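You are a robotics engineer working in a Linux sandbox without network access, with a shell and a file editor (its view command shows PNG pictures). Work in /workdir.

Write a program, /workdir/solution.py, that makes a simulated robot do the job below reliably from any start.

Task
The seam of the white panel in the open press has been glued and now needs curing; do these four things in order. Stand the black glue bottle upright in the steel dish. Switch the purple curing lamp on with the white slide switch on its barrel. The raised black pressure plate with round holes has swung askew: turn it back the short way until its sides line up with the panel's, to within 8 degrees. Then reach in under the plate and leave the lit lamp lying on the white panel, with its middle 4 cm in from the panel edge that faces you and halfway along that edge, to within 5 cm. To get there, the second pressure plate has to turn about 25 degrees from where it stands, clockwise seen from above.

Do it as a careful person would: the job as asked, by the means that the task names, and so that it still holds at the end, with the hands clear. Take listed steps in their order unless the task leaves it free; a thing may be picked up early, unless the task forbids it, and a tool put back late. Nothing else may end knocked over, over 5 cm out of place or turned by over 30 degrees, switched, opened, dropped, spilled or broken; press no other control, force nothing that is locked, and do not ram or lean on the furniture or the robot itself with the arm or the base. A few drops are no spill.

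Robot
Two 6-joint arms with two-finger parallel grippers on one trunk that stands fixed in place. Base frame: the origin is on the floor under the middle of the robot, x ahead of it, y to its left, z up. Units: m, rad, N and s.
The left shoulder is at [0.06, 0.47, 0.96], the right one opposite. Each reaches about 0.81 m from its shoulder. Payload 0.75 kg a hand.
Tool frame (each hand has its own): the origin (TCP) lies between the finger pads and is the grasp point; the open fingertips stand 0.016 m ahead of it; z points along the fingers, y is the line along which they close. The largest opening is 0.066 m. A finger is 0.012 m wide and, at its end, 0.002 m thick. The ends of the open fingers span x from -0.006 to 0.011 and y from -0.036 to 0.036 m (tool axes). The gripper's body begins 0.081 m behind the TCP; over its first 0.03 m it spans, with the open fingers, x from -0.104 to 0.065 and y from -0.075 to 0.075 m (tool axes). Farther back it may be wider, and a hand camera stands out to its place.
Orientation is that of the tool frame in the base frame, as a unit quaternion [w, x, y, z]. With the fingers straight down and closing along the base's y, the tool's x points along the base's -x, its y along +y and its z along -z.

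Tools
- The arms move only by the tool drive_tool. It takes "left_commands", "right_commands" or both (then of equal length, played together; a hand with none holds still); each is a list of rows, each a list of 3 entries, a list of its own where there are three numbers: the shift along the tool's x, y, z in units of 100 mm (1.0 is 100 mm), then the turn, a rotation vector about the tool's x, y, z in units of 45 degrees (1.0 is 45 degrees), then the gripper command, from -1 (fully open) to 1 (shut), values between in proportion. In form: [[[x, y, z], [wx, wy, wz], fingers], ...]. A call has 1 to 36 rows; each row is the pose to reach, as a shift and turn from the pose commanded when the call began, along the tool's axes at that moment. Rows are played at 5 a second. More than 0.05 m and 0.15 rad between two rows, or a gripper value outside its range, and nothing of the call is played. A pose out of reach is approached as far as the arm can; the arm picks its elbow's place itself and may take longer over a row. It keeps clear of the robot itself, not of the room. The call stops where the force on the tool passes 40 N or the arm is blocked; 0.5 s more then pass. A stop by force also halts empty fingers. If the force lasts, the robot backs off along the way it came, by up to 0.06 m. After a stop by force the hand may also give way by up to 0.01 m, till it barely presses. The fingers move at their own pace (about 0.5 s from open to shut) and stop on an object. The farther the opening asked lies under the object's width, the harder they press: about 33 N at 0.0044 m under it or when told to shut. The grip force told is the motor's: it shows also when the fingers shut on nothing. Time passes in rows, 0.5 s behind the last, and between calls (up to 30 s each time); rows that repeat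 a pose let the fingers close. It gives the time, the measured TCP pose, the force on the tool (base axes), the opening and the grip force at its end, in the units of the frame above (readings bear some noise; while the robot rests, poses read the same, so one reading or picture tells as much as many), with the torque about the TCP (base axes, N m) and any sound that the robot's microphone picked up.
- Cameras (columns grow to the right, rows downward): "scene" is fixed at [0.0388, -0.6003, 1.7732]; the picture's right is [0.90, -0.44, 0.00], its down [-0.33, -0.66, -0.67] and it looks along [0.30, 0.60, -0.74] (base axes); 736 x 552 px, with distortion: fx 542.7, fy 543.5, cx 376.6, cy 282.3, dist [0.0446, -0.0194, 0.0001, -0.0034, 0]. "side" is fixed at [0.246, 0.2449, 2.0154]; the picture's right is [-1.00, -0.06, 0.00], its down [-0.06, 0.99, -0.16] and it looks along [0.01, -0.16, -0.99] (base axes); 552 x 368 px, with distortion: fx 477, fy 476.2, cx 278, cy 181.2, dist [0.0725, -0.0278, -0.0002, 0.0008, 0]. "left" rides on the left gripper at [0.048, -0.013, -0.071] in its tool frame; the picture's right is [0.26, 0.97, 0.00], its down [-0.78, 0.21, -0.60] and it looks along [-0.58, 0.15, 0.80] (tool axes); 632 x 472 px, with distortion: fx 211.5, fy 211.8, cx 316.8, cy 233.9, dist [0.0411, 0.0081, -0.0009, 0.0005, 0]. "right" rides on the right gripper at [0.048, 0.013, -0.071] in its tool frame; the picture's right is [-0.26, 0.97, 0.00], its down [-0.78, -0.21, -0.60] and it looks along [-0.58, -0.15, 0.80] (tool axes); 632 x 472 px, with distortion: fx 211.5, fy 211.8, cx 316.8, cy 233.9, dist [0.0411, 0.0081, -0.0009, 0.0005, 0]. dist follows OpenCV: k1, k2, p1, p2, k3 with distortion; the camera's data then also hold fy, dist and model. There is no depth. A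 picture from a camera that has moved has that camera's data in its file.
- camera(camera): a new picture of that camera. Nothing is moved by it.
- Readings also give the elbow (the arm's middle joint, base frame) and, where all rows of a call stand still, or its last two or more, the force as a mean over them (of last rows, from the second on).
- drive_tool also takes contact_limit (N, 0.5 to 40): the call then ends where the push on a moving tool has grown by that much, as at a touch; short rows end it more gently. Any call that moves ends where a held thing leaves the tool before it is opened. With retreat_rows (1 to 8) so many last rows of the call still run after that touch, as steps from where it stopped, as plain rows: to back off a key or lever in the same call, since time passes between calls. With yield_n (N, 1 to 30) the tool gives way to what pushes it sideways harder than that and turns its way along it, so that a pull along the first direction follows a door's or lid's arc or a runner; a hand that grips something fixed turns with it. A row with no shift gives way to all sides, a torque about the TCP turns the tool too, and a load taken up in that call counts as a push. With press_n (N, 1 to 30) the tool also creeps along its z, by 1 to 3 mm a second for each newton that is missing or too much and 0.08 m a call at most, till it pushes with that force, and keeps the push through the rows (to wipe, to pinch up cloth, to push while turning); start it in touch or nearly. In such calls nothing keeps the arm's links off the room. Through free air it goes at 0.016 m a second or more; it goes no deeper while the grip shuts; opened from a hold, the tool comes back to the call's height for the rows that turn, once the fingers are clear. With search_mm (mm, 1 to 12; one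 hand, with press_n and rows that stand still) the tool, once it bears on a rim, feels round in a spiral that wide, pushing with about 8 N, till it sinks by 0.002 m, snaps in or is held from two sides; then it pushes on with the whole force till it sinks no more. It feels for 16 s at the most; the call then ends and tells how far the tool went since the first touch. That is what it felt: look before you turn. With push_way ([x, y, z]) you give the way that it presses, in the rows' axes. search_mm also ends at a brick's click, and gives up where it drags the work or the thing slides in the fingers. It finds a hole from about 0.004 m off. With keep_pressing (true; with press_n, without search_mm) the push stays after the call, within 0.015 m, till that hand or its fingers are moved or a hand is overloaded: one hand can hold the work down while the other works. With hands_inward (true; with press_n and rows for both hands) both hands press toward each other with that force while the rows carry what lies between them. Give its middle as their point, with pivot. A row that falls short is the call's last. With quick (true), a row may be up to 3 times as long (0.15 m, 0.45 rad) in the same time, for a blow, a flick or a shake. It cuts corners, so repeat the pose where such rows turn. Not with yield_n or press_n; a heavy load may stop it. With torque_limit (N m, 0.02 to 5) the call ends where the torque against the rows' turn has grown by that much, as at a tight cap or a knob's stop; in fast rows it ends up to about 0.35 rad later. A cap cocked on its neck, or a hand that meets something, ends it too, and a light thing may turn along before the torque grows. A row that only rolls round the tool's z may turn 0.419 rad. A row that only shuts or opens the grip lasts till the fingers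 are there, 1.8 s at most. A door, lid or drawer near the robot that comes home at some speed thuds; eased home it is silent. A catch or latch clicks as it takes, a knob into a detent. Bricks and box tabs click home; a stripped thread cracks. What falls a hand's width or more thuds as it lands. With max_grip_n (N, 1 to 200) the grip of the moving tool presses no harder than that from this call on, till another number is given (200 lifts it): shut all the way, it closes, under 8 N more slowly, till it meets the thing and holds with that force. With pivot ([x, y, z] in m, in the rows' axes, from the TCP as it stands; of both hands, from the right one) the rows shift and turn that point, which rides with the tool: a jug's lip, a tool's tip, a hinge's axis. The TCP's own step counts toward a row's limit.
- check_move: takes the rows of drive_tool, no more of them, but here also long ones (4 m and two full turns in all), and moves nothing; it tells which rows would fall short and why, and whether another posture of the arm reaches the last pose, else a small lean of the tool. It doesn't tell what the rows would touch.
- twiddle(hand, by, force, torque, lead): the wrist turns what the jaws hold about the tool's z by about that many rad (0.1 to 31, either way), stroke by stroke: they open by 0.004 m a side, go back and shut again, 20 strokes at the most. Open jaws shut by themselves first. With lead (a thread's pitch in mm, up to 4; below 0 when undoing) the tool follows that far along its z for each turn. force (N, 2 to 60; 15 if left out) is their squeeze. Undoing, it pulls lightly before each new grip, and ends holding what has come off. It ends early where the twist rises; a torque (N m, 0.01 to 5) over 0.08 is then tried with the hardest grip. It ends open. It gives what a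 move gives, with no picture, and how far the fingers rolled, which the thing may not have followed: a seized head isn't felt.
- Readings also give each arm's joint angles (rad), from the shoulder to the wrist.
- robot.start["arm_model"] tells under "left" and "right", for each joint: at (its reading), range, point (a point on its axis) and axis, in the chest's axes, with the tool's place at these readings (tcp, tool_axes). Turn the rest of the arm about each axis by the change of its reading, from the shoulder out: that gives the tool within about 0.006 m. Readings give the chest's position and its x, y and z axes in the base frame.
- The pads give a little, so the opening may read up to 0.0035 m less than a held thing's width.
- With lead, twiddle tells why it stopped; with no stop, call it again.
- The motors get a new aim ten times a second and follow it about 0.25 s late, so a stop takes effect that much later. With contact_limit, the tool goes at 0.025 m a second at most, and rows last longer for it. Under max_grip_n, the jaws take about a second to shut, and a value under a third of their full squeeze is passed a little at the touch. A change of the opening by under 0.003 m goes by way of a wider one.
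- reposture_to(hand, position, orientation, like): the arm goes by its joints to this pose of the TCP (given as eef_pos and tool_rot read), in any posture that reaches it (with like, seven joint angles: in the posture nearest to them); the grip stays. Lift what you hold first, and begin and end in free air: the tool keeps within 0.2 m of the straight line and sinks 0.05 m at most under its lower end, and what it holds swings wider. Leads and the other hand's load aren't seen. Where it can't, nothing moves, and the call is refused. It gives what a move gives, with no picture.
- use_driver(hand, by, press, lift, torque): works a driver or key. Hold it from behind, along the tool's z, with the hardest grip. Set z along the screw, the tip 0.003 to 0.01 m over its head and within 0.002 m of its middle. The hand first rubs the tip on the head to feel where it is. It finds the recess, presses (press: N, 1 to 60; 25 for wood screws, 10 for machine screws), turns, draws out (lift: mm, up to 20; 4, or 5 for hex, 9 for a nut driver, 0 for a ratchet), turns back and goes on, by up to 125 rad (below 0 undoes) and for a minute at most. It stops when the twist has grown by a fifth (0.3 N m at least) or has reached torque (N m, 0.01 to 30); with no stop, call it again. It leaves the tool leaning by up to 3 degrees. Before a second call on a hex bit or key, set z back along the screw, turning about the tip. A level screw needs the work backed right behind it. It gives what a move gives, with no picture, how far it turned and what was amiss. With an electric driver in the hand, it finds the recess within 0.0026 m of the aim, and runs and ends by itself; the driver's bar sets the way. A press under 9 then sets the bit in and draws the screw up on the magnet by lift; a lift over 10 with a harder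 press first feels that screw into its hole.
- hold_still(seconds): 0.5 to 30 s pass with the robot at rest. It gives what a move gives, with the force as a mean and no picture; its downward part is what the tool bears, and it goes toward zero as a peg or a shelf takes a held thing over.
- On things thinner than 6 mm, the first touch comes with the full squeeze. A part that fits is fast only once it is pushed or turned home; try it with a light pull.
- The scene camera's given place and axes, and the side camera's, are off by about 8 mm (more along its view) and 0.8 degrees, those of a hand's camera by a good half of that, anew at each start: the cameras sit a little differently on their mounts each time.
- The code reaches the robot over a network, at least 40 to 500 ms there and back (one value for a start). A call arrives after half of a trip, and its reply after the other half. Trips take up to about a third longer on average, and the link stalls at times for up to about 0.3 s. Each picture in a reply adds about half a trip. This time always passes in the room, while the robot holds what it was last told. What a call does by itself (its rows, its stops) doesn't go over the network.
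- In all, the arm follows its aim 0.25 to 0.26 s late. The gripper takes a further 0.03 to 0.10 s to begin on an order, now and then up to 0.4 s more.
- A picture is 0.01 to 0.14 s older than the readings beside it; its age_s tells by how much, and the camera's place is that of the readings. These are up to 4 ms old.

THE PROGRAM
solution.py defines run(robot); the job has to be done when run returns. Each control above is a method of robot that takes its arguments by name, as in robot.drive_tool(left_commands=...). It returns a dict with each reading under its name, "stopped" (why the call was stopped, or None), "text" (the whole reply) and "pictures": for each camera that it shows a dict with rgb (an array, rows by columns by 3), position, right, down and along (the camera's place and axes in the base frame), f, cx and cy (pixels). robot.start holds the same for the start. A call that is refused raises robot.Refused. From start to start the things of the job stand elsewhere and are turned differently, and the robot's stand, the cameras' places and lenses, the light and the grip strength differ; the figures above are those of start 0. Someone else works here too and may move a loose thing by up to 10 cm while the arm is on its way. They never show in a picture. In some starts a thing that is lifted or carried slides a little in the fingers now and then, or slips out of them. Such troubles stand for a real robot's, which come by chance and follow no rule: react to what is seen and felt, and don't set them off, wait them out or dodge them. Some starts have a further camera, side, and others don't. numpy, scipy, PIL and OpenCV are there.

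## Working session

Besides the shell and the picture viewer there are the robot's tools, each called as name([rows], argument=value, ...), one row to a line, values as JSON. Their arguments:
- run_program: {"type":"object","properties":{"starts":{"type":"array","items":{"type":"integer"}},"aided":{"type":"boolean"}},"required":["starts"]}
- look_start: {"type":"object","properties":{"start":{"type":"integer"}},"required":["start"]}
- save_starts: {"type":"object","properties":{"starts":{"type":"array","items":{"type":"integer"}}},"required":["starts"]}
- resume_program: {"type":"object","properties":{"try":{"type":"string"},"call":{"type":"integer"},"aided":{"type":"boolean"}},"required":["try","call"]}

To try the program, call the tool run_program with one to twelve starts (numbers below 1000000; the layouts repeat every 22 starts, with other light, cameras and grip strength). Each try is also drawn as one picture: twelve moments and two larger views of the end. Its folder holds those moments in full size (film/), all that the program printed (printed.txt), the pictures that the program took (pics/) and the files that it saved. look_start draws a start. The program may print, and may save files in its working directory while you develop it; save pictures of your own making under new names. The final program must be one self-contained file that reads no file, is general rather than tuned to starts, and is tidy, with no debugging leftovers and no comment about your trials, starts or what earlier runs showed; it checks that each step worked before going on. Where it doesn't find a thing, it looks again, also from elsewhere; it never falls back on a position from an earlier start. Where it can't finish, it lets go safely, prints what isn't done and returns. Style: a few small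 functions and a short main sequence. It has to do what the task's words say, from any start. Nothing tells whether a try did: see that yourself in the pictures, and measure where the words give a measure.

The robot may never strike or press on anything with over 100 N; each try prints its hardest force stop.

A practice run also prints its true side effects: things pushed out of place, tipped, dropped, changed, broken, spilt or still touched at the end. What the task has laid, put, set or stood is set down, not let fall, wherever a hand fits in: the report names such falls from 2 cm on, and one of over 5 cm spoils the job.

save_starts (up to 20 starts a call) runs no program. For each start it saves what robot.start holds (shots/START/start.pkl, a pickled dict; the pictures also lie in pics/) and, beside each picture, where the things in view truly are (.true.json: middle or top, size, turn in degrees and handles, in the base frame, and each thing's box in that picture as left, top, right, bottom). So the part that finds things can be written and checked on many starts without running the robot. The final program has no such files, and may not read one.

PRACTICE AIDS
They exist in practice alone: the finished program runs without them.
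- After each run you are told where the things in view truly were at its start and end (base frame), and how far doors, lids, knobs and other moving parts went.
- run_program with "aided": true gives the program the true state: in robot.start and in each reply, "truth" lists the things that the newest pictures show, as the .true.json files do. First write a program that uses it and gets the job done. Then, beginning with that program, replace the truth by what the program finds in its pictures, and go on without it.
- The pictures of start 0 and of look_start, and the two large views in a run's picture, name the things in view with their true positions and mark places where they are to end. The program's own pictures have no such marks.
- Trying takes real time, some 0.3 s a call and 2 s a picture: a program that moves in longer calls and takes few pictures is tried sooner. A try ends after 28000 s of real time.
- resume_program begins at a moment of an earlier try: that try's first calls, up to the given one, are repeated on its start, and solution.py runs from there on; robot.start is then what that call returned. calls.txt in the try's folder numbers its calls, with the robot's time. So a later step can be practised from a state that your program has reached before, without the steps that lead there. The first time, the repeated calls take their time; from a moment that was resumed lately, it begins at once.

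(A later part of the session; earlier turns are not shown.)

run_program(starts=[88,89,90,91,92,94,96,97,98,99,100,101])

```text
start 88: the program ran to its end; ended at 393 s after 260 calls; force stops 0; side effects: none; picture: runs/029_start88/film.png
truly, at the start (base frame, m): glue bottle middle [0.302, 0.158, 0.861], turned -55.0 degrees; kitting dish middle [0.42, 0.308, 0.821], turned 135.0 degrees; curing lamp switch middle [0.314, -0.14, 0.83], slid to 0.0 (shut 0.0, open 0.008); second pressure plate middle [0.504, -0.007, 1.109], turned to 25.0 degrees (shut 0.0, open 360.0); curing lamp middle [0.322, -0.14, 0.813], turned 178.0 degrees; finished cover panel middle [0.504, -0.007, 0.981], turned 0.0 degrees; lid middle [0.302, 0.158, 0.918], turned -55.0 degrees; second front lifting shoe middle [0.504, -0.147, 0.968], slid to -0.0 (shut 0.0, open 0.022); second back lifting shoe middle [0.504, 0.133, 0.968], slid to -0.0 (shut 0.0, open 0.022)
truly, at the end (base frame, m): glue bottle middle [0.421, 0.31, 0.875], turned -28.0 degrees; kitting dish middle [0.42, 0.308, 0.821], turned 135.0 degrees; curing lamp switch middle [0.426, -0.006, 1.016], slid to 0.008 (shut 0.0, open 0.008); second pressure plate middle [0.504, -0.007, 1.109], turned to -1.7 degrees (shut 0.0, open 360.0); curing lamp middle [0.41, -0.007, 0.999], turned 1.0 degrees; finished cover panel middle [0.504, -0.007, 0.981], turned 0.0 degrees; lid middle [0.421, 0.31, 0.932], turned -28.0 degrees; second front lifting shoe middle [0.504, -0.147, 0.968], slid to -0.0 (shut 0.0, open 0.022); second back lifting shoe middle [0.504, 0.133, 0.968], slid to -0.0 (shut 0.0, open 0.022); second left lifting shoe middle [0.364, -0.007, 0.968], slid to -0.0 (shut 0.0,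 open 0.022); second press ram middle [0.502, -0.007, 1.217], slid to 0.11 (shut -0.008, open 0.11)
truly, parts that move: curing lamp switch slides from 0 (shut) to 8 (open) mm: 0 at the start, 0 to 8 on the way, 8 at the end; second pressure plate turns from 0 (shut) to 360 (open) degrees: 25 at the start, -1.7 to 25 on the way, -1.7 at the end; second front lifting shoe slides from 0 (shut) to 22 (open) mm: -0 at the start, -0 to -0 on the way, -0 at the end; second back lifting shoe slides from 0 (shut) to 22 (open) mm: -0 at the start, -0 to -0 on the way, -0 at the end; second left lifting shoe slides from 0 (shut) to 22 (open) mm: -0 at the start, -0 to -0 on the way, -0 at the end; second press ram slides from -8 (shut) to 110 (open) mm: 110 at the start, 110 to 110 on the way, 110 at the end; second turntable turns from 0 (shut) to 360 (open) degrees: 0 at the start, 0 to 0 on the way, -0 at the end
Setback: the thing does not get to its place.
Setback: the thing is not in front of the hand.

start 89: the program ran to its end; ended at 453 s after 239 calls; force stops 0; side effects: none; picture: runs/029_start89/film.png
truly, at the start (base frame, m): glue bottle middle [0.364, 0.063, 0.861], turned 65.0 degrees; kitting dish middle [0.39, 0.359, 0.821], turned 79.0 degrees; curing lamp switch middle [0.351, -0.093, 0.83], slid to 0.0 (shut 0.0, open 0.008); second pressure plate middle [0.504, -0.007, 1.109], turned to 25.0 degrees (shut 0.0, open 360.0); curing lamp middle [0.345, -0.087, 0.813], turned -48.0 degrees; finished cover panel middle [0.504, -0.007, 0.981], turned 0.0 degrees; second full-turn button middle [0.532, 0.469, 1.223], slid to -0.0 (shut 0.0, open 0.004); second front lifting shoe middle [0.504, -0.147, 0.968], slid to -0.0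 (shut 0.0, open 0.022); second back lifting shoe middle [0.504, 0.133, 0.968], slid to -0.0 (shut 0.0, open 0.022)
truly, at the end (base frame, m): glue bottle middle [0.39, 0.357, 0.875], turned 125.0 degrees; kitting dish middle [0.39, 0.359, 0.821], turned 79.0 degrees; curing lamp switch middle [0.429, -0.007, 1.016], slid to 0.008 (shut 0.0, open 0.008); second pressure plate middle [0.504, -0.007, 1.109], turned to -0.0 degrees (shut 0.0, open 360.0); curing lamp middle [0.413, -0.007, 0.999], turned -1.0 degrees; finished cover panel middle [0.504, -0.007, 0.981], turned 0.0 degrees; lid middle [0.39, 0.357, 0.932], turned 125.0 degrees; second full-turn button middle [0.532, 0.469, 1.223], slid to -0.0 (shut 0.0, open 0.004); second front lifting shoe middle [0.504, -0.147, 0.968], slid to -0.0 (shut 0.0, open 0.022); second back lifting shoe middle [0.504, 0.133, 0.968], slid to -0.0 (shut 0.0, open 0.022); second left lifting shoe middle [0.364, -0.007, 0.968], slid to -0.0 (shut 0.0, open 0.022); second press ram middle [0.502, -0.007, 1.217], slid to 0.11 (shut -0.008, open 0.11)
truly, parts that move: curing lamp switch slides from 0 (shut) to 8 (open) mm: 0 at the start, 0 to 8 on the way, 8 at the end; second pressure plate turns from 0 (shut) to 360 (open) degrees: 25 at the start, -0 to 25 on the way, -0 at the end; second full-turn button slides from 0 (shut) to 4 (open) mm: -0 at the start, -0 to -0 on the way, -0 at the end; second front lifting shoe slides from 0 (shut) to 22 (open) mm: -0 at the start, -0 to -0 on the way, -0 at the end; second back lifting shoe slides from 0 (shut) to 22 (open) mm: -0 at the start, -0 to -0 on the way, -0 at the end; second left lifting shoe slides from 0 (shut) to 22 (open) mm: -0 at the start, -0 to -0 on the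 way, -0 at the end; second press ram slides from -8 (shut) to 110 (open) mm: 110 at the start, 110 to 110 on the way, 110 at the end; second turntable turns from 0 (shut) to 360 (open) degrees: 0 at the start, 0 to 0 on the way, -0 at the end
Setback: the fingers missed the switch.

start 90: the program ran to its end; ended at 371 s after 214 calls; force stops 0; side effects: none; picture: runs/029_start90/film.png
truly, at the start (base frame, m): glue bottle middle [0.383, 0.091, 0.861], turned 29.0 degrees; kitting dish middle [0.36, 0.246, 0.821], turned 152.0 degrees; curing lamp switch middle [0.307, -0.053, 0.83], slid to 0.0 (shut 0.0, open 0.008); second pressure plate middle [0.504, -0.057, 1.109], turned to 25.0 degrees (shut 0.0, open 360.0); curing lamp middle [0.304, -0.046, 0.813], turned -67.0 degrees; finished cover panel middle [0.504, -0.057, 0.981], turned 0.0 degrees; second full-turn button middle [0.532, 0.419, 1.223], slid to -0.0 (shut 0.0, open 0.004); second front lifting shoe middle [0.504, -0.197, 0.968], slid to -0.0 (shut 0.0, open 0.022); lid middle [0.383, 0.091, 0.918], turned 29.0 degrees; second back lifting shoe middle [0.504, 0.083, 0.968], slid to -0.0 (shut 0.0, open 0.022)
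truly, at the end (base frame, m): glue bottle middle [0.362, 0.243, 0.875], turned 65.0 degrees; kitting dish middle [0.36, 0.246, 0.821], turned 152.0 degrees; second pressure plate middle [0.504, -0.057, 1.109], turned to -1.8 degrees (shut 0.0, open 360.0); curing lamp middle [0.406, -0.056, 0.999], turned 0.0 degrees; finished cover panel middle [0.504, -0.057, 0.981], turned 0.0 degrees; lid middle [0.362, 0.243, 0.932], turned 65.0 degrees; second full-turn button middle [0.532, 0.419, 1.223], slid to -0.0 (shut 0.0, open 0.004); second front lifting shoe middle [0.504, -0.197, 0.968], slid to -0.0 (shut 0.0, open 0.022); second left lifting shoe middle [0.364, -0.057, 0.968], slid to -0.0 (shut 0.0, open 0.022); second press ram middle [0.502, -0.057, 1.217], slid to 0.11 (shut -0.008, open 0.11); second back lifting shoe middle [0.504, 0.083, 0.968], slid to -0.0 (shut 0.0, open 0.022); second turntable middle [0.504, -0.057, 0.944], turned to 0.0 degrees (shut 0.0, open 360.0)
truly, parts that move: curing lamp switch slides from 0 (shut) to 8 (open) mm: 0 at the start, 0 to 8 on the way, 8 at the end; second pressure plate turns from 0 (shut) to 360 (open) degrees: 25 at the start, -2 to 25 on the way, -1.8 at the end; second full-turn button slides from 0 (shut) to 4 (open) mm: -0 at the start, -0 to -0 on the way, -0 at the end; second front lifting shoe slides from 0 (shut) to 22 (open) mm: -0 at the start, -0 to -0 on the way, -0 at the end; second back lifting shoe slides from 0 (shut) to 22 (open) mm: -0 at the start, -0 to -0 on the way, -0 at the end; second left lifting shoe slides from 0 (shut) to 22 (open) mm: -0 at the start, -0 to -0 on the way, -0 at the end; second press ram slides from -8 (shut) to 110 (open) mm: 110 at the start, 110 to 110 on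 the way, 110 at the end; second turntable turns from 0 (shut) to 360 (open) degrees: 0 at the start, 0 to 0 on the way, 0 at the end

start 91: the program ran to its end; ended at 471 s after 232 calls; force stops 0; side effects: none; picture: runs/029_start91/film.png
truly, at the start (base frame, m): glue bottle middle [0.41, 0.144, 0.861], turned 155.0 degrees; kitting dish middle [0.375, 0.326, 0.821], turned 54.0 degrees; curing lamp switch middle [0.363, 0.049, 0.83], slid to 0.0 (shut 0.0, open 0.008); second pressure plate middle [0.554, 0.043, 1.109], turned to 25.0 degrees (shut 0.0, open 360.0); curing lamp middle [0.371, 0.051, 0.813], turned -166.0 degrees; finished cover panel middle [0.554, 0.043, 0.981], turned 0.0 degrees; lid middle [0.41, 0.144, 0.918], turned 155.0 degrees; second back lifting shoe middle [0.554, 0.183, 0.968], slid to -0.0 (shut 0.0, open 0.022)
truly, at the end (base frame, m): glue bottle middle [0.372, 0.321, 0.875], turned -169.0 degrees; kitting dish middle [0.375, 0.326, 0.821], turned 54.0 degrees; curing lamp switch middle [0.473, 0.042, 1.016], slid to 0.008 (shut 0.0, open 0.008); second pressure plate middle [0.554, 0.043, 1.109], turned to 1.3 degrees (shut 0.0, open 360.0); curing lamp middle [0.457, 0.042, 0.999], turned 0.0 degrees; finished cover panel middle [0.554, 0.043, 0.981], turned 0.0 degrees; lid middle [0.372, 0.321, 0.932], turned -169.0 degrees; second back lifting shoe middle [0.554, 0.183, 0.968], slid to -0.0 (shut 0.0, open 0.022); second left lifting shoe middle [0.414, 0.043, 0.968], slid to -0.0 (shut 0.0, open 0.022); second front lifting shoe middle [0.554, -0.097, 0.968], slid to -0.0 (shut 0.0, open 0.022); second press ram middle [0.552, 0.043, 1.217], slid to 0.11 (shut -0.008, open 0.11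)
truly, parts that move: curing lamp switch slides from 0 (shut) to 8 (open) mm: 0 at the start, 0 to 8 on the way, 8 at the end; second pressure plate turns from 0 (shut) to 360 (open) degrees: 25 at the start, 1.3 to 25 on the way, 1.3 at the end; second back lifting shoe slides from 0 (shut) to 22 (open) mm: -0 at the start, -0 to -0 on the way, -0 at the end; second left lifting shoe slides from 0 (shut) to 22 (open) mm: -0 at the start, -0 to -0 on the way, -0 at the end; second press ram slides from -8 (shut) to 110 (open) mm: 110 at the start, 110 to 110 on the way, 110 at the end; second front lifting shoe slides from 0 (shut) to 22 (open) mm: -0 at the start, -0 to -0 on the way, -0 at the end; second turntable turns from 0 (shut) to 360 (open) degrees: 0 at the start, 0 to 0 on the way, -0 at the end; second right lifting shoe slides from 0 (shut) to 22 (open) mm: -0 at the start, -0 to -0 on the way, -0 at the end

start 92: the program ran to its end; ended at 347 s after 194 calls; force stops 0; side effects: none; picture: runs/029_start92/film.png
truly, at the start (base frame, m): glue bottle middle [0.282, 0.119, 0.861], turned -72.0 degrees; kitting dish middle [0.44, 0.221, 0.821], turned 156.0 degrees; curing lamp switch middle [0.349, -0.088, 0.83], slid to 0.0 (shut 0.0, open 0.008); second pressure plate middle [0.504, -0.007, 1.109], turned to 25.0 degrees (shut 0.0, open 360.0); curing lamp middle [0.354, -0.081, 0.813], turned -126.0 degrees; finished cover panel middle [0.504, -0.007, 0.981], turned 0.0 degrees; second full-turn button middle [0.532, 0.469, 1.223], slid to -0.0 (shut 0.0, open 0.004); second speed switch middle [0.54, 0.554, 1.227], turned to 90.0 degrees (shut 0.0, open 90.0); lid middle [0.282, 0.119, 0.918], turned -72.0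 degrees; second front lifting shoe middle [0.504, -0.147, 0.968], slid to -0.0 (shut 0.0, open 0.022); second back lifting shoe middle [0.504, 0.133, 0.968], slid to -0.0 (shut 0.0, open 0.022)
truly, at the end (base frame, m): glue bottle middle [0.442, 0.225, 0.875], turned -69.0 degrees; kitting dish middle [0.44, 0.221, 0.821], turned 156.0 degrees; curing lamp switch middle [0.427, -0.003, 1.016], slid to 0.008 (shut 0.0, open 0.008); second pressure plate middle [0.504, -0.007, 1.109], turned to 1.2 degrees (shut 0.0, open 360.0); curing lamp middle [0.411, -0.003, 0.999], turned 1.0 degrees; finished cover panel middle [0.504, -0.007, 0.981], turned 0.0 degrees; second full-turn button middle [0.532, 0.469, 1.223], slid to -0.0 (shut 0.0, open 0.004); lid middle [0.442, 0.225, 0.932], turned -69.0 degrees; second speed switch middle [0.54, 0.554, 1.227], turned to 90.0 degrees (shut 0.0, open 90.0); second front lifting shoe middle [0.504, -0.147, 0.968], slid to -0.0 (shut 0.0, open 0.022); second back lifting shoe middle [0.504, 0.133, 0.968], slid to -0.0 (shut 0.0, open 0.022); second left lifting shoe middle [0.364, -0.007, 0.968], slid to -0.0 (shut 0.0, open 0.022); second press ram middle [0.502, -0.007, 1.217], slid to 0.11 (shut -0.008, open 0.11)
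truly, parts that move: curing lamp switch slides from 0 (shut) to 8 (open) mm: 0 at the start, 0 to 8 on the way, 8 at the end; second pressure plate turns from 0 (shut) to 360 (open) degrees: 25 at the start, 1.2 to 25 on the way, 1.2 at the end; second full-turn button slides from 0 (shut) to 4 (open) mm: -0 at the start, -0 to -0 on the way, -0 at the end; second speed switch turns from 0 (shut) to 90 (open) degrees: 90 at the start, 90 to 90 on the way, 90 at the end; second front lifting shoe slides from 0 (shut) to 22 (open) mm: -0 at the start, -0 to -0 on the way, -0 at the end; second back lifting shoe slides from 0 (shut) to 22 (open) mm: -0 at the start, -0 to -0 on the way, -0 at the end; second left lifting shoe slides from 0 (shut) to 22 (open) mm: -0 at the start, -0 to -0 on the way, -0 at the end; second press ram slides from -8 (shut) to 110 (open) mm: 110 at the start, 110 to 110 on the way, 110 at the end

start 94: the program ran to its end; ended at 395 s after 209 calls; force stops 0; side effects: none; picture: runs/029_start94/film.png
truly, at the start (base frame, m): glue bottle middle [0.43, 0.043, 0.861], turned -125.0 degrees; kitting dish middle [0.397, 0.219, 0.821], turned 107.0 degrees; curing lamp switch middle [0.343, -0.111, 0.83], slid to 0.0 (shut 0.0, open 0.008); second pressure plate middle [0.504, -0.107, 1.109], turned to 25.0 degrees (shut 0.0, open 360.0); curing lamp middle [0.336, -0.116, 0.813], turned 36.0 degrees; finished cover panel middle [0.504, -0.107, 0.981], turned 0.0 degrees; second front lifting shoe middle [0.504, -0.247, 0.968], slid to -0.0 (shut 0.0, open 0.022); second left lifting shoe middle [0.364, -0.107, 0.968], slid to -0.0 (shut 0.0, open 0.022); second press ram middle [0.502, -0.107, 1.217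], slid to 0.11 (shut -0.008, open 0.11)
truly, at the end (base frame, m): glue bottle middle [0.397, 0.219, 0.875], turned -101.0 degrees; kitting dish middle [0.397, 0.219, 0.821], turned 107.0 degrees; curing lamp switch middle [0.427, -0.108, 1.016], slid to 0.008 (shut 0.0, open 0.008); second pressure plate middle [0.504, -0.107, 1.109], turned to 2.3 degrees (shut 0.0, open 360.0); curing lamp middle [0.411, -0.108, 0.999], turned 0.0 degrees; finished cover panel middle [0.504, -0.107, 0.981], turned 0.0 degrees; lid middle [0.397, 0.219, 0.932], turned -101.0 degrees; second front lifting shoe middle [0.504, -0.247, 0.968], slid to -0.0 (shut 0.0, open 0.022); second left lifting shoe middle [0.364, -0.107, 0.968], slid to -0.0 (shut 0.0, open 0.022); second press ram middle [0.502, -0.107, 1.217], slid to 0.11 (shut -0.008, open 0.11); second turntable middle [0.504, -0.107, 0.944], turned to -0.0 degrees (shut 0.0, open 360.0); second back lifting shoe middle [0.504, 0.033, 0.968], slid to -0.0 (shut 0.0, open 0.022)
truly, parts that move: curing lamp switch slides from 0 (shut) to 8 (open) mm: 0 at the start, 0 to 8 on the way, 8 at the end; second pressure plate turns from 0 (shut) to 360 (open) degrees: 25 at the start, 2.2 to 25 on the way, 2.3 at the end; second front lifting shoe slides from 0 (shut) to 22 (open) mm: -0 at the start, -0 to -0 on the way, -0 at the end; second left lifting shoe slides from 0 (shut) to 22 (open) mm: -0 at the start, -0 to -0 on the way, -0 at the end; second press ram slides from -8 (shut) to 110 (open) mm: 110 at the start, 110 to 110 on the way, 110 at the end; second back lifting shoe slides from 0 (shut) to 22 (open) mm: -0 at the start, -0 to -0 on the way, -0 at the end; second turntable turns from 0 (shut) to 360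 (open) degrees: 0 at the start, 0 to 0 on the way, -0 at the end; second right lifting shoe slides from 0 (shut) to 22 (open) mm: -0 at the start, -0 to -0 on the way, -0 at the end

start 96: the program ran to its end; ended at 428 s after 206 calls; force stops 0; side effects: none; picture: runs/029_start96/film.png
truly, at the start (base frame, m): glue bottle middle [0.242, 0.088, 0.861], turned 178.0 degrees; kitting dish middle [0.303, 0.298, 0.821], turned -83.0 degrees; curing lamp switch middle [0.313, -0.056, 0.83], slid to 0.0 (shut 0.0, open 0.008); second pressure plate middle [0.504, -0.007, 1.109], turned to 25.0 degrees (shut 0.0, open 360.0); curing lamp middle [0.307, -0.062, 0.813], turned 47.0 degrees; finished cover panel middle [0.504, -0.007, 0.981], turned 0.0 degrees; second full-turn button middle [0.532, 0.469, 1.223], slid to -0.0 (shut 0.0, open 0.004); second speed switch middle [0.54, 0.554, 1.227], turned to 90.0 degrees (shut 0.0, open 90.0); second front lifting shoe middle [0.504, -0.147, 0.968], slid to -0.0 (shut 0.0, open 0.022); second back lifting shoe middle [0.504, 0.133, 0.968], slid to -0.0 (shut 0.0, open 0.022)
truly, at the end (base frame, m): glue bottle middle [0.305, 0.298, 0.875], turned -158.0 degrees; kitting dish middle [0.303, 0.298, 0.821], turned -83.0 degrees; second pressure plate middle [0.504, -0.007, 1.109], turned to 2.5 degrees (shut 0.0, open 360.0); curing lamp middle [0.406, -0.006, 0.999], turned -1.0 degrees; finished cover panel middle [0.504, -0.007, 0.981], turned 0.0 degrees; lid middle [0.305, 0.298, 0.932], turned -158.0 degrees; second full-turn button middle [0.532, 0.469, 1.223], slid to -0.0 (shut 0.0, open 0.004); second speed switch middle [0.54, 0.554, 1.227], turned to 90.0 degrees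 (shut 0.0, open 90.0); second front lifting shoe middle [0.504, -0.147, 0.968], slid to -0.0 (shut 0.0, open 0.022); second back lifting shoe middle [0.504, 0.133, 0.968], slid to -0.0 (shut 0.0, open 0.022); second left lifting shoe middle [0.364, -0.007, 0.968], slid to -0.0 (shut 0.0, open 0.022); second press ram middle [0.502, -0.007, 1.217], slid to 0.11 (shut -0.008, open 0.11)
truly, parts that move: curing lamp switch slides from 0 (shut) to 8 (open) mm: 0 at the start, 0 to 8 on the way, 8 at the end; second pressure plate turns from 0 (shut) to 360 (open) degrees: 25 at the start, 2.5 to 25 on the way, 2.5 at the end; second full-turn button slides from 0 (shut) to 4 (open) mm: -0 at the start, -0 to -0 on the way, -0 at the end; second speed switch turns from 0 (shut) to 90 (open) degrees: 90 at the start, 90 to 90 on the way, 90 at the end; second front lifting shoe slides from 0 (shut) to 22 (open) mm: -0 at the start, -0 to -0 on the way, -0 at the end; second back lifting shoe slides from 0 (shut) to 22 (open) mm: -0 at the start, -0 to -0 on the way, -0 at the end; second left lifting shoe slides from 0 (shut) to 22 (open) mm: -0 at the start, -0 to -0 on the way, -0 at the end; second press ram slides from -8 (shut) to 110 (open) mm: 110 at the start, 110 to 110 on the way, 110 at the end

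start 97: the program ran to its end; ended at 326 s after 200 calls; force stops 0; side effects: none; picture: runs/029_start97/film.png
truly, at the start (base frame, m): glue bottle middle [0.25, 0.035, 0.861], turned 86.0 degrees; kitting dish middle [0.354, 0.173, 0.821], turned -103.0 degrees; curing lamp switch middle [0.332, -0.181, 0.83], slid to 0.0 (shut 0.0, open 0.008); second pressure plate middle [0.504, -0.207, 1.109], turned to 25.0 degrees (shut 0.0, open 360.0); curing lamp middle [0.324, -0.18, 0.813], turned -6.0 degrees; finished cover panel middle [0.504, -0.207, 0.981], turned 0.0 degrees; second speed switch middle [0.54, 0.354, 1.227], turned to 90.0 degrees (shut 0.0, open 90.0); second full-turn button middle [0.532, 0.269, 1.223], slid to -0.0 (shut 0.0, open 0.004); second left lifting shoe middle [0.364, -0.207, 0.968], slid to -0.0 (shut 0.0, open 0.022); second press ram middle [0.502, -0.207, 1.217], slid to 0.11 (shut -0.008, open 0.11); second turntable middle [0.504, -0.207, 0.944], turned to 0.0 degrees (shut 0.0, open 360.0)
truly, at the end (base frame, m): glue bottle middle [0.354, 0.172, 0.875], turned 121.0 degrees; kitting dish middle [0.354, 0.173, 0.821], turned -103.0 degrees; curing lamp switch middle [0.421, -0.206, 1.016], slid to 0.008 (shut 0.0, open 0.008); second pressure plate middle [0.504, -0.207, 1.109], turned to 0.6 degrees (shut 0.0, open 360.0); curing lamp middle [0.405, -0.206, 0.999], turned 0.0 degrees; finished cover panel middle [0.504, -0.207, 0.981], turned 0.0 degrees; second press ram middle [0.502, -0.207, 1.217], slid to 0.11 (shut -0.008, open 0.11); second speed switch middle [0.54, 0.354, 1.227], turned to 90.0 degrees (shut 0.0, open 90.0); second full-turn button middle [0.532, 0.269, 1.223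], slid to -0.0 (shut 0.0, open 0.004); second front lifting shoe middle [0.504, -0.347, 0.968], slid to -0.0 (shut 0.0, open 0.022); lid middle [0.354, 0.172, 0.932], turned 121.0 degrees; second turntable middle [0.504, -0.207, 0.944], turned to 0.0 degrees (shut 0.0, open 360.0); second back lifting shoe middle [0.504, -0.067, 0.968], slid to -0.0 (shut 0.0, open 0.022); second right lifting shoe middle [0.644, -0.207, 0.968], slid to -0.0 (shut 0.0, open 0.022)
truly, parts that move: curing lamp switch slides from 0 (shut) to 8 (open) mm: 0 at the start, 0 to 8 on the way, 8 at the end; second pressure plate turns from 0 (shut) to 360 (open) degrees: 25 at the start, 0.6 to 25 on the way, 0.6 at the end; second speed switch turns from 0 (shut) to 90 (open) degrees: 90 at the start, 90 to 90 on the way, 90 at the end; second full-turn button slides from 0 (shut) to 4 (open) mm: -0 at the start, -0 to -0 on the way, -0 at the end; second left lifting shoe slides from 0 (shut) to 22 (open) mm: -0 at the start, -0 to -0 on the way, -0 at the end; second press ram slides from -8 (shut) to 110 (open) mm: 110 at the start, 110 to 110 on the way, 110 at the end; second turntable turns from 0 (shut) to 360 (open) degrees: 0 at the start, 0 to 0 on the way, 0 at the end; second back lifting shoe slides from 0 (shut) to 22 (open) mm: -0 at the start, -0 to -0 on the way, -0 at the end

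start 98: the program ran to its end; ended at 409 s after 196 calls; force stops 0; side effects: none; picture: runs/029_start98/film.png
truly, at the start (base frame, m): glue bottle middle [0.316, 0.072, 0.861], turned -59.0 degrees; kitting dish middle [0.428, 0.228, 0.821], turned 101.0 degrees; curing lamp switch middle [0.242, -0.024, 0.83], slid to 0.0 (shut 0.0, open 0.008); second pressure plate middle [0.504, -0.007, 1.109], turned to 25.0 degrees (shut 0.0, open 360.0); curing lamp middle [0.241, -0.032, 0.813], turned 82.0 degrees; finished cover panel middle [0.504, -0.007, 0.981], turned 0.0 degrees; second full-turn button middle [0.532, 0.469, 1.223], slid to -0.0 (shut 0.0, open 0.004); second front lifting shoe middle [0.504, -0.147, 0.968], slid to -0.0 (shut 0.0, open 0.022); second back lifting shoe middle [0.504, 0.133, 0.968], slid to -0.0 (shut 0.0, open 0.022)
truly, at the end (base frame, m): glue bottle middle [0.423, 0.228, 0.875], turned -62.0 degrees; kitting dish middle [0.428, 0.228, 0.821], turned 101.0 degrees; second pressure plate middle [0.504, -0.007, 1.109], turned to 1.4 degrees (shut 0.0, open 360.0); curing lamp middle [0.406, -0.003, 0.999], turned 1.0 degrees; finished cover panel middle [0.504, -0.007, 0.981], turned 0.0 degrees; second full-turn button middle [0.532, 0.469, 1.223], slid to -0.0 (shut 0.0, open 0.004); lid middle [0.423, 0.228, 0.932], turned -62.0 degrees; second front lifting shoe middle [0.504, -0.147, 0.968], slid to -0.0 (shut 0.0, open 0.022); second back lifting shoe middle [0.504, 0.133, 0.968], slid to -0.0 (shut 0.0, open 0.022); second left lifting shoe middle [0.364, -0.007, 0.968], slid to -0.0 (shut 0.0, open 0.022); second press ram middle [0.502, -0.007, 1.217], slid to 0.11 (shut -0.008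, open 0.11)
truly, parts that move: curing lamp switch slides from 0 (shut) to 8 (open) mm: 0 at the start, 0 to 8 on the way, 8 at the end; second pressure plate turns from 0 (shut) to 360 (open) degrees: 25 at the start, 1.4 to 25 on the way, 1.4 at the end; second full-turn button slides from 0 (shut) to 4 (open) mm: -0 at the start, -0 to -0 on the way, -0 at the end; second front lifting shoe slides from 0 (shut) to 22 (open) mm: -0 at the start, -0 to -0 on the way, -0 at the end; second back lifting shoe slides from 0 (shut) to 22 (open) mm: -0 at the start, -0 to -0 on the way, -0 at the end; second left lifting shoe slides from 0 (shut) to 22 (open) mm: -0 at the start, -0 to -0 on the way, -0 at the end; second press ram slides from -8 (shut) to 110 (open) mm: 110 at the start, 110 to 110 on the way, 110 at the end; second turntable turns from 0 (shut) to 360 (open) degrees: 0 at the start, 0 to 0 on the way, 0 at the end

start 99: the program ran to its end; ended at 352 s after 200 calls; force stops 0; side effects: none; picture: runs/029_start99/film.png
truly, at the start (base frame, m): glue bottle middle [0.377, 0.074, 0.861], turned -95.0 degrees; kitting dish middle [0.403, 0.279, 0.821], turned -41.0 degrees; curing lamp switch middle [0.348, -0.12, 0.83], slid to 0.0 (shut 0.0, open 0.008); second pressure plate middle [0.504, -0.057, 1.109], turned to 25.0 degrees (shut 0.0, open 360.0); curing lamp middle [0.345, -0.127, 0.813], turned 61.0 degrees; finished cover panel middle [0.504, -0.057, 0.981], turned 0.0 degrees; second full-turn button middle [0.532, 0.419, 1.223], slid to -0.0 (shut 0.0, open 0.004); second speed switch middle [0.54, 0.504, 1.227], turned to 90.0 degrees (shut 0.0, open 90.0); second zero button middle [0.532, 0.589,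 1.223], slid to -0.0 (shut 0.0, open 0.004); second front lifting shoe middle [0.504, -0.197, 0.968], slid to -0.0 (shut 0.0, open 0.022); lid middle [0.377, 0.074, 0.918], turned -95.0 degrees; second back lifting shoe middle [0.504, 0.083, 0.968], slid to -0.0 (shut 0.0, open 0.022)
truly, at the end (base frame, m): glue bottle middle [0.407, 0.281, 0.875], turned -59.0 degrees; kitting dish middle [0.403, 0.279, 0.821], turned -41.0 degrees; second pressure plate middle [0.504, -0.057, 1.109], turned to 1.4 degrees (shut 0.0, open 360.0); curing lamp middle [0.406, -0.055, 0.999], turned 0.0 degrees; finished cover panel middle [0.504, -0.057, 0.981], turned 0.0 degrees; lid middle [0.407, 0.281, 0.932], turned -59.0 degrees; second full-turn button middle [0.532, 0.419, 1.223], slid to -0.0 (shut 0.0, open 0.004); second speed switch middle [0.54, 0.504, 1.227], turned to 90.0 degrees (shut 0.0, open 90.0); second front lifting shoe middle [0.504, -0.197, 0.968], slid to -0.0 (shut 0.0, open 0.022); second zero button middle [0.532, 0.589, 1.223], slid to -0.0 (shut 0.0, open 0.004); second left lifting shoe middle [0.364, -0.057, 0.968], slid to -0.0 (shut 0.0, open 0.022); second press ram middle [0.502, -0.057, 1.217], slid to 0.11 (shut -0.008, open 0.11); second back lifting shoe middle [0.504, 0.083, 0.968], slid to -0.0 (shut 0.0, open 0.022); second turntable middle [0.504, -0.057, 0.944], turned to 0.0 degrees (shut 0.0, open 360.0)
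truly, parts that move: curing lamp switch slides from 0 (shut) to 8 (open) mm: 0 at the start, 0 to 8 on the way, 8 at the end; second pressure plate turns from 0 (shut) to 360 (open) degrees: 25 at the start, 1.2 to 25 on the way, 1.4 at the end; second full-turn button slides from 0 (shut) to 4 (open) mm: -0 at the start, -0 to -0 on the way, -0 at the end; second speed switch turns from 0 (shut) to 90 (open) degrees: 90 at the start, 90 to 90 on the way, 90 at the end; second zero button slides from 0 (shut) to 4 (open) mm: -0 at the start, -0 to -0 on the way, -0 at the end; second front lifting shoe slides from 0 (shut) to 22 (open) mm: -0 at the start, -0 to -0 on the way, -0 at the end; second back lifting shoe slides from 0 (shut) to 22 (open) mm: -0 at the start, -0 to -0 on the way, -0 at the end; second left lifting shoe slides from 0 (shut) to 22 (open) mm: -0 at the start, -0 to -0 on the way, -0 at the end

start 100: the program ran to its end; ended at 376 s after 203 calls; force stops 0; side effects: none; picture: runs/029_start100/film.png
truly, at the start (base frame, m): glue bottle middle [0.266, 0.112, 0.861], turned 33.0 degrees; kitting dish middle [0.389, 0.327, 0.821], turned -125.0 degrees; curing lamp switch middle [0.314, -0.108, 0.83], slid to 0.0 (shut 0.0, open 0.008); second pressure plate middle [0.504, -0.007, 1.109], turned to 25.0 degrees (shut 0.0, open 360.0); curing lamp middle [0.321, -0.111, 0.813], turned 150.0 degrees; finished cover panel middle [0.504, -0.007, 0.981], turned 0.0 degrees; second front lifting shoe middle [0.504, -0.147, 0.968], slid to -0.0 (shut 0.0, open 0.022); lid middle [0.266, 0.112, 0.918], turned 33.0 degrees; second back lifting shoe middle [0.504, 0.133, 0.968], slid to -0.0 (shut 0.0, open 0.022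)
truly, at the end (base frame, m): glue bottle middle [0.387, 0.323, 0.875], turned 69.0 degrees; kitting dish middle [0.389, 0.327, 0.821], turned -125.0 degrees; curing lamp switch middle [0.421, -0.002, 1.016], slid to 0.008 (shut 0.0, open 0.008); second pressure plate middle [0.504, -0.007, 1.109], turned to -1.8 degrees (shut 0.0, open 360.0); curing lamp middle [0.405, -0.003, 0.999], turned 3.0 degrees; finished cover panel middle [0.504, -0.007, 0.981], turned 0.0 degrees; lid middle [0.387, 0.323, 0.932], turned 69.0 degrees; second front lifting shoe middle [0.504, -0.147, 0.968], slid to -0.0 (shut 0.0, open 0.022); second left lifting shoe middle [0.364, -0.007, 0.968], slid to -0.0 (shut 0.0, open 0.022); second press ram middle [0.502, -0.007, 1.217], slid to 0.11 (shut -0.008, open 0.11)
truly, parts that move: curing lamp switch slides from 0 (shut) to 8 (open) mm: 0 at the start, 0 to 8 on the way, 8 at the end; second pressure plate turns from 0 (shut) to 360 (open) degrees: 25 at the start, -1.8 to 25 on the way, -1.8 at the end; second front lifting shoe slides from 0 (shut) to 22 (open) mm: -0 at the start, -0 to -0 on the way, -0 at the end; second back lifting shoe slides from 0 (shut) to 22 (open) mm: -0 at the start, -0 to -0 on the way, -0 at the end; second left lifting shoe slides from 0 (shut) to 22 (open) mm: -0 at the start, -0 to -0 on the way, -0 at the end; second press ram slides from -8 (shut) to 110 (open) mm: 110 at the start, 110 to 110 on the way, 110 at the end; second turntable turns from 0 (shut) to 360 (open) degrees: 0 at the start, 0 to 0 on the way, -0 at the end

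start 101: the program ran to its end; ended at 359 s after 205 calls; force stops 0; side effects: none; picture: runs/029_start101/film.png
truly, at the start (base frame, m): glue bottle middle [0.438, -0.019, 0.861], turned 63.0 degrees; kitting dish middle [0.372, 0.203, 0.821], turned -14.0 degrees; curing lamp switch middle [0.357, -0.149, 0.83], slid to 0.0 (shut 0.0, open 0.008); second pressure plate middle [0.554, -0.157, 1.109], turned to 25.0 degrees (shut 0.0, open 360.0); curing lamp middle [0.363, -0.155, 0.813], turned 140.0 degrees; finished cover panel middle [0.554, -0.157, 0.981], turned 0.0 degrees; second full-turn button middle [0.582, 0.319, 1.223], slid to -0.0 (shut 0.0, open 0.004); second front lifting shoe middle [0.554, -0.297, 0.968], slid to -0.0 (shut 0.0, open 0.022); second left lifting shoe middle [0.414, -0.157, 0.968], slid to -0.0 (shut 0.0, open 0.022); second press ram middle [0.552, -0.157, 1.217], slid to 0.11 (shut -0.008, open 0.11)
truly, at the end (base frame, m): glue bottle middle [0.375, 0.198, 0.875], turned 53.0 degrees; kitting dish middle [0.372, 0.203, 0.821], turned -14.0 degrees; curing lamp switch middle [0.473, -0.157, 1.016], slid to 0.008 (shut 0.0, open 0.008); second pressure plate middle [0.554, -0.157, 1.109], turned to 1.7 degrees (shut 0.0, open 360.0); curing lamp middle [0.457, -0.157, 0.999], turned 0.0 degrees; finished cover panel middle [0.554, -0.157, 0.981], turned 0.0 degrees; lid middle [0.375, 0.198, 0.932], turned 53.0 degrees; second left lifting shoe middle [0.414, -0.157, 0.968], slid to -0.0 (shut 0.0, open 0.022); second full-turn button middle [0.582, 0.319, 1.223], slid to -0.0 (shut 0.0, open 0.004); second front lifting shoe middle [0.554, -0.297, 0.968], slid to -0.0 (shut 0.0, open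 0.022); second press ram middle [0.552, -0.157, 1.217], slid to 0.11 (shut -0.008, open 0.11); second turntable middle [0.554, -0.157, 0.944], turned to -0.0 degrees (shut 0.0, open 360.0)
truly, parts that move: curing lamp switch slides from 0 (shut) to 8 (open) mm: 0 at the start, 0 to 8 on the way, 8 at the end; second pressure plate turns from 0 (shut) to 360 (open) degrees: 25 at the start, -0.4 to 25 on the way, 1.7 at the end; second full-turn button slides from 0 (shut) to 4 (open) mm: -0 at the start, -0 to -0 on the way, -0 at the end; second front lifting shoe slides from 0 (shut) to 22 (open) mm: -0 at the start, -0 to -0 on the way, -0 at the end; second left lifting shoe slides from 0 (shut) to 22 (open) mm: -0 at the start, -0 to -0 on the way, -0 at the end; second press ram slides from -8 (shut) to 110 (open) mm: 110 at the start, 110 to 110 on the way, 110 at the end; second turntable turns from 0 (shut) to 360 (open) degrees: 0 at the start, 0 to 0 on the way, -0 at the end; second back lifting shoe slides from 0 (shut) to 22 (open) mm: -0 at the start, -0 to -0 on the way, -0 at the end
```

```bash
cd /workdir/dev && python ev.py 029 && grep -v '^    ' ../runs/029_start88/say.txt | awk '/standing the glue/{f=1} f' | cut -c1-110 | grep -v '^route' | head -150
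```

```text
029_start100 35 F28 dn3.5/12 sw0.08 dn-0.3/24 sw0.94 sw0.94 dn-1.8/15 dn0.3/12 | big 3:12.4/95/0.69 9:13.5/99/0.7
029_start101 35 F23 dn0.9/15 sw0.05 dn-1./21 sw0.92 sw0.92 dn-4.6/12 dn0.2/12 | big 9:9.9/99/0.71
029_start88 53 F28 dn-0./15 dn-1.4/11 sw0.15 dn-1.2/21 sw0.9 sw0.9 dn0.1/16 45:lamp[54, -36, -2] dn0.2/12 | big 32:9.6/155/0.87
029_start89 43 F31 dn1.5/17 dn1.1/13 sw0.09 23:lamp[74, -20, 1] sw0.11 dn-1./21 sw0.96 sw0.96 dn2.2/13 dn0.4/19 | big 2:10.4/216/0.78
029_start90 35 F24 dn1.3/10 sw0.05 dn-1.8/18 sw0.95 sw0.95 dn-1.8/17 dn-0.1/11 | big 9:9.1/87/0.81 17:9.5/143/0.89
029_start91 40 F35 dn1.3/11 sw0.07 dn0.6/20 sw0.09 dn2.5/19 sw0.91 dn-0.1/10 dn0.5/14 | big 
029_start92 32 F28 dn1.3/10 dn2.4/13 sw0.13 dn1.8/23 sw0.93 sw0.93 dn2.2/9 | big 9:16.2/99/0.71
029_start94 33 F33 dn1.3/12 dn3.9/14 sw0.09 dn0.8/25 sw0.94 sw0.94 dn0.7/12 | big 9:10.3/62/0.79
029_start96 35 F28 dn2.2/12 sw0.08 dn-1.2/19 sw0.95 sw0.95 dn-2./12 dn0.1/10 | big 
029_start97 36 F29 dn2.1/11 dn-1.5/12 sw0.14 dn-0.4/29 sw0.99 sw0.99 dn0.3/13 | big 
029_start98 35 F37 dn1.2/13 sw0.08 dn-1.6/28 sw0.94 sw0.94 dn-0.5/14 dn-1.3/11 | big 
029_start99 32 F32 dn2.3/14 dn0.5/17 sw0.09 dn1.5/21 sw0.91 sw0.91 dn-0.3/17 | big 
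PRINT STEP standing the glue bottle in the dish
look 2 l [-0.251  0.249  1.051] [-61.  65.  -1.] d 2.4 0.4 240 0.84
  seen lamp [-0.182 -0.134  0.801] 178.0 1.0
  seen dish [-0.084  0.314  0.8  ] 0.0 1.0
  seen bottle [-0.202  0.164  0.8  ] 0.0 1.0
roll 0 -9 nan
plan left 33 [-0.203  0.169  0.864] [-80.  40.   0.] to [-0.084  0.314  0.814] 36
look 3 l [-0.245  0.22   0.947] [-86.  46.  -8.] d 2.4 0.2 227 0.77
  seen lamp [-0.181 -0.138  0.799] 177.9 1.0
  seen bottle [-0.202  0.164  0.799] 0.0 1.0
  seen plate [0. 0. 0.] 25.4 1.0
roll 0 -9 nan
look 4 l [-0.211  0.214  0.903] [-79.  40.   0.] d 1.8 0.2 196 0.71
  seen lamp [-0.183 -0.139  0.8  ] 177.2 1.0
  seen bottle [-0.203  0.164  0.799] 0.0 1.0
roll 0 -9 nan
settle 1 2.0 [ 3. 11.  7.  3.  6.  4.]
settle 2 1.9 [ 3. 11.  7.  3.  5.  4.]
grip 0.0451
look 5 l [-0.206  0.168  0.868] [-81.  41.  -1.] d 1.5 0.1 129 0.73
hand [126.5, 127.4] [2.9, -0.4, -2.0, -0.1, -2.1, 0.6]
look 6 l [-0.128  0.217  0.969] [-72.  27.  -5.] d 0.8 0.1 143 0.81
hand [94.5, 92.3] [-0.2, 0.2, 0.9, -0.1, 1.1, 0.3]
  seen lamp [-0.183 -0.138  0.799] 177.6 1.0
roll 0 -9 nan
look 7 l [-0.084  0.314  0.933] [-56.  41.  -1.] d 0.3 0.1 114 0.92
hand [106.3, 106.2] [0.3, -0.3, -0.6, 0.1, -0.5, 0.0]
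  seen lamp [-0.183 -0.138  0.799] 177.9 1.0
  seen dish [-0.088  0.316  0.8  ] 0.0 1.0
roll 0 -9 nan
look 8 l [-0.088  0.317  0.935] [-45.  41.  -1.] d 0.6 0.1 92 0.9
hand [91.1, 92.0] [-0.3, -0.0, 0.7, 0.0, 0.6, 0.1]
  seen lamp [-0.179 -0.143  0.798] 176.6 1.0
  seen dish [-0.084  0.314  0.8  ] 0.0 1.0
roll 0 -9 nan
look 9 l [-0.086  0.316  0.939] [-55.  40.   0.] d 0.4 0.2 109 0.91
hand [86.9, 89.9] [0.1, -0.0, -0.3, 0.0, -0.2, -0.1]
  seen lamp [-0.183 -0.14   0.799] 177.2 1.0
  seen dish [-0.086  0.316  0.8  ] 0.0 1.0
roll 0 -9 nan
look 10 l [-0.086  0.318  0.93 ] [-45.  42.  -2.] d 0.9 0.2 93 0.88
hand [90.4, 95.6] [-0.1, 0.0, 0.3, 0.0, 0.3, 0.1]
  seen lamp [-0.179 -0.141  0.798] 174.9 1.0
  seen dish [-0.082  0.314  0.8  ] 0.0 1.0
roll 0 -9 nan
look 11 l [-0.084  0.317  0.938] [-56.  40.  -0.] d 0.6 0.1 101 0.84
hand [93.0, 102.6] [0.1, 0.0, -0.4, 0.0, -0.4, -0.0]
  seen dish [-0.086  0.316  0.8  ] 0.0 1.0
look 12 l [-0.086  0.318  0.931] [-45.  42.  -2.] d 0.4 0.1 88 0.89
hand [91.9, 90.6] [-0.2, -0.0, 0.4, 0.0, 0.4, 0.1]
  seen lamp [-0.179 -0.139  0.798] 174.5 1.0
  seen dish [-0.086  0.314  0.8  ] 0.0 1.0
roll 0 -9 nan
look 13 l [-0.086  0.314  0.938] [-55.  41.  -0.] d 0.3 0.0 104 0.9
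hand [92.2, 104.0] [0.2, 0.0, -0.7, 0.0, -0.9, 0.0]
  seen lamp [-0.181 -0.139  0.799] 176.9 1.0
  seen dish [-0.088  0.316  0.8  ] 0.0 1.0
roll 0 -9 nan
look 14 l [-0.088  0.318  0.93 ] [-44.  42.  -1.] d 0.9 0.1 95 0.89
hand [92.2, 93.4] [-0.2, -0.0, 0.6, 0.0, 0.7, 0.0]
  seen lamp [-0.18  -0.137  0.798] 175.4 1.0
  seen dish [-0.082  0.314  0.8  ] 0.0 1.0
roll 0 -9 nan
PRINT Setback: the thing does not get to its place.
look 15 l [-0.082  0.315  0.936] [-56.  41.  -1.] d 1.1 0.2 103 0.92
hand [108.2, 106.7] [0.2, 0.0, -0.6, 0.1, -0.7, 0.0]
  seen lamp [-0.18  -0.138  0.799] 177.3 1.0
  seen dish [-0.084  0.316  0.8  ] 0.0 1.0
roll 0 -9 nan
look 16 l [-0.194  0.195  0.935] [-83.  42.  -2.] d 0.7 0.1 174 0.81
hand [112.5, 113.4] [0.1, 0.2, -0.3, 0.2, -0.4, 0.1]
  seen lamp [-0.182 -0.139  0.8  ] 177.3 1.0
roll 0 -9 nan
look 17 l [-0.206  0.202  0.883] [-79.  42.  -0.] d 0.5 0.1 152 0.79
hand [127.4, 127.4] [-0.1, -0.0, 0.0, 0.2, -0.1, 0.2]
settle 1 1.0 [ 3. 11.  7.  3.  5.  4.]
down [ 2.  -0.7 -0. ] 15
look 18 l [-0.208  0.201  0.865] [-79.  42.  -1.] d 0.4 0.1 124 0.71
hand [118.7, 118.7] [0.1, -0.1, -0.2, 0.2, -0.9, 0.1]
look 19 l [-0.219  0.268  0.958] [-81.  50.  -1.] d 1.7 0.4 212 0.81
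  seen lamp [-0.18  -0.139  0.8  ] 178.3 1.0
  seen dish [-0.084  0.314  0.8  ] 0.0 1.0
  seen bottle [-0.207  0.202  0.804] 0.0 1.0
  seen plate [0. 0. 0.] 25.4 1.0
roll 0 -9 nan
plan left 33 [-0.207  0.202  0.864] [-80.  40.   0.] to [-0.084  0.314  0.814] 36
look 20 l [-0.218  0.248  0.929] [-82.  43.  -1.] d 1.3 0.3 237 0.8
  seen lamp [-0.181 -0.14   0.799] 179.0 1.0
  seen bottle [-0.207  0.201  0.801] 0.0 1.0
  seen plate [0. 0. 0.] 25.4 1.0
roll 0 -9 nan
look 21 l [-0.214  0.249  0.903] [-79.  40.   0.] d 0.4 0.0 231 0.82
  seen lamp [-0.181 -0.141  0.799] 179.0 1.0
  seen dish [-0.088  0.314  0.8  ] 0.0 1.0
  seen bottle [-0.207  0.2    0.8  ] 0.0 1.0
  seen plate [0. 0. 0.] 25.4 1.0
roll 0 -9 nan
settle 1 1.7 [ 3. 11.  9.  3.  5.  4.]
settle 1 0.8 [ 3. 11.  9.  3.  5.  4.]
grip 0.0451
look 22 l [-0.208  0.2    0.864] [-81.  41.  -1.] d 0.9 0.2 142 0.82
hand [136.6, 133.6] [0.3, -0.2, 0.2, 0.6, -2.0, -0.1]
look 23 l [-0.145  0.222  0.937] [-63.  35.  -9.] d 0.7 0.2 160 0.88
hand [123.9, 125.8] [0.1, -0.0, -0.1, 0.0, -0.0, 0.2]
  seen lamp [-0.183 -0.136  0.799] 178.8 1.0
roll 0 -9 nan
look 24 l [-0.088  0.312  0.933] [-55.  41.   0.] d 0.4 0.1 103 0.94
hand [102.6, 104.0] [0.0, -0.2, 0.4, 0.0, 0.8, 0.0]
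  seen lamp [-0.18  -0.139  0.799] 178.3 1.0
  seen dish [-0.086  0.318  0.8  ] 0.0 1.0
roll 0 -9 nan
look 25 r [-0.217  0.197  0.962] [ 39.  36. 179.] d 7.3 0.4 109 0.78
  seen dish [-0.086  0.316  0.8  ] 0.0 1.0
settle 2 1.7 [ 3. 11.  7.  5.  5.  6.]
down [ 2.   0.1 -1.4] 11
look 26 l [-0.084  0.319  0.874] [-55.  41.   0.] d 1.6 0.2 87 0.86
hand [97.3, 101.4] [-0.1, 0.0, -0.2, -0.2, -1.2, 0.2]
  seen lamp [-0.182 -0.141  0.799] 178.2 1.0
roll 0 -9 nan
look 27 l [-0.137  0.363  0.971] [-41.  51.  -1.] d 3.5 0.7 142 0.7
  seen lamp [-0.18  -0.139  0.798] 176.2 1.0
  seen dish [-0.082  0.314  0.8  ] 0.0 1.0
  seen bottle [-0.074  0.31   0.815] 0.0 1.0
roll 0 -9 nan
PRINT STEP switching the lamp on
look 28 r [-0.238 -0.231  1.015] [59. 65. -1.] d 1.8 0.5 175 0.82
  seen lamp [-0.182 -0.132  0.8  ] 178.3 1.0
roll 0 0 0.05
plan right 20 [-0.197 -0.135  0.847] [  28.   50. -120.] to [-0.182 -0.132  0.8  ] 178
look 29 r [-0.192 -0.205  0.912] [ 14.  55. -98.] d 1.8 0.3 115 0.75
  seen lamp [-0.181 -0.132  0.801] 178.1 1.0
roll 0 0 0.08
look 30 r [-0.199 -0.135  0.88 ] [  28.   50. -120.] d 1.5 0.2 85 0.7
  seen lamp [-0.182 -0.131  0.801] 178.2 1.0
roll 0 0 0.15
switch 0.15
settle 3 1.3 [ 2. 11.  4.  1.  4.  1.]
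down [ 1.7  1.6 -1.2] 21
look 31 r [-0.211 -0.133  0.877] [  28.   49. -120.] d 0.7 0.1 83 0.68
  seen lamp [-0.19  -0.13   0.801] 178.0 1.0
roll 0 0 0.9
switch 0.9
switch 0.9
PRINT STEP lining the plate up with the panel
plan left 30 [-0.165  0.096  1.11 ] [-10.  10.  -0.] to [0. 0. 0.] 0
look 32 l [-0.211  0.006  1.096] [16. 10.  4.] d 9.6 1.3 155 0.87
  seen plate [0. 0. 0.] 24.4 1.0
settle 2 1.8 [ 2. 11.  7.  5.  4.  5.]
push [-1.8 -1.1  0.2]
push [-2.6 -0.2 -0.4]
```

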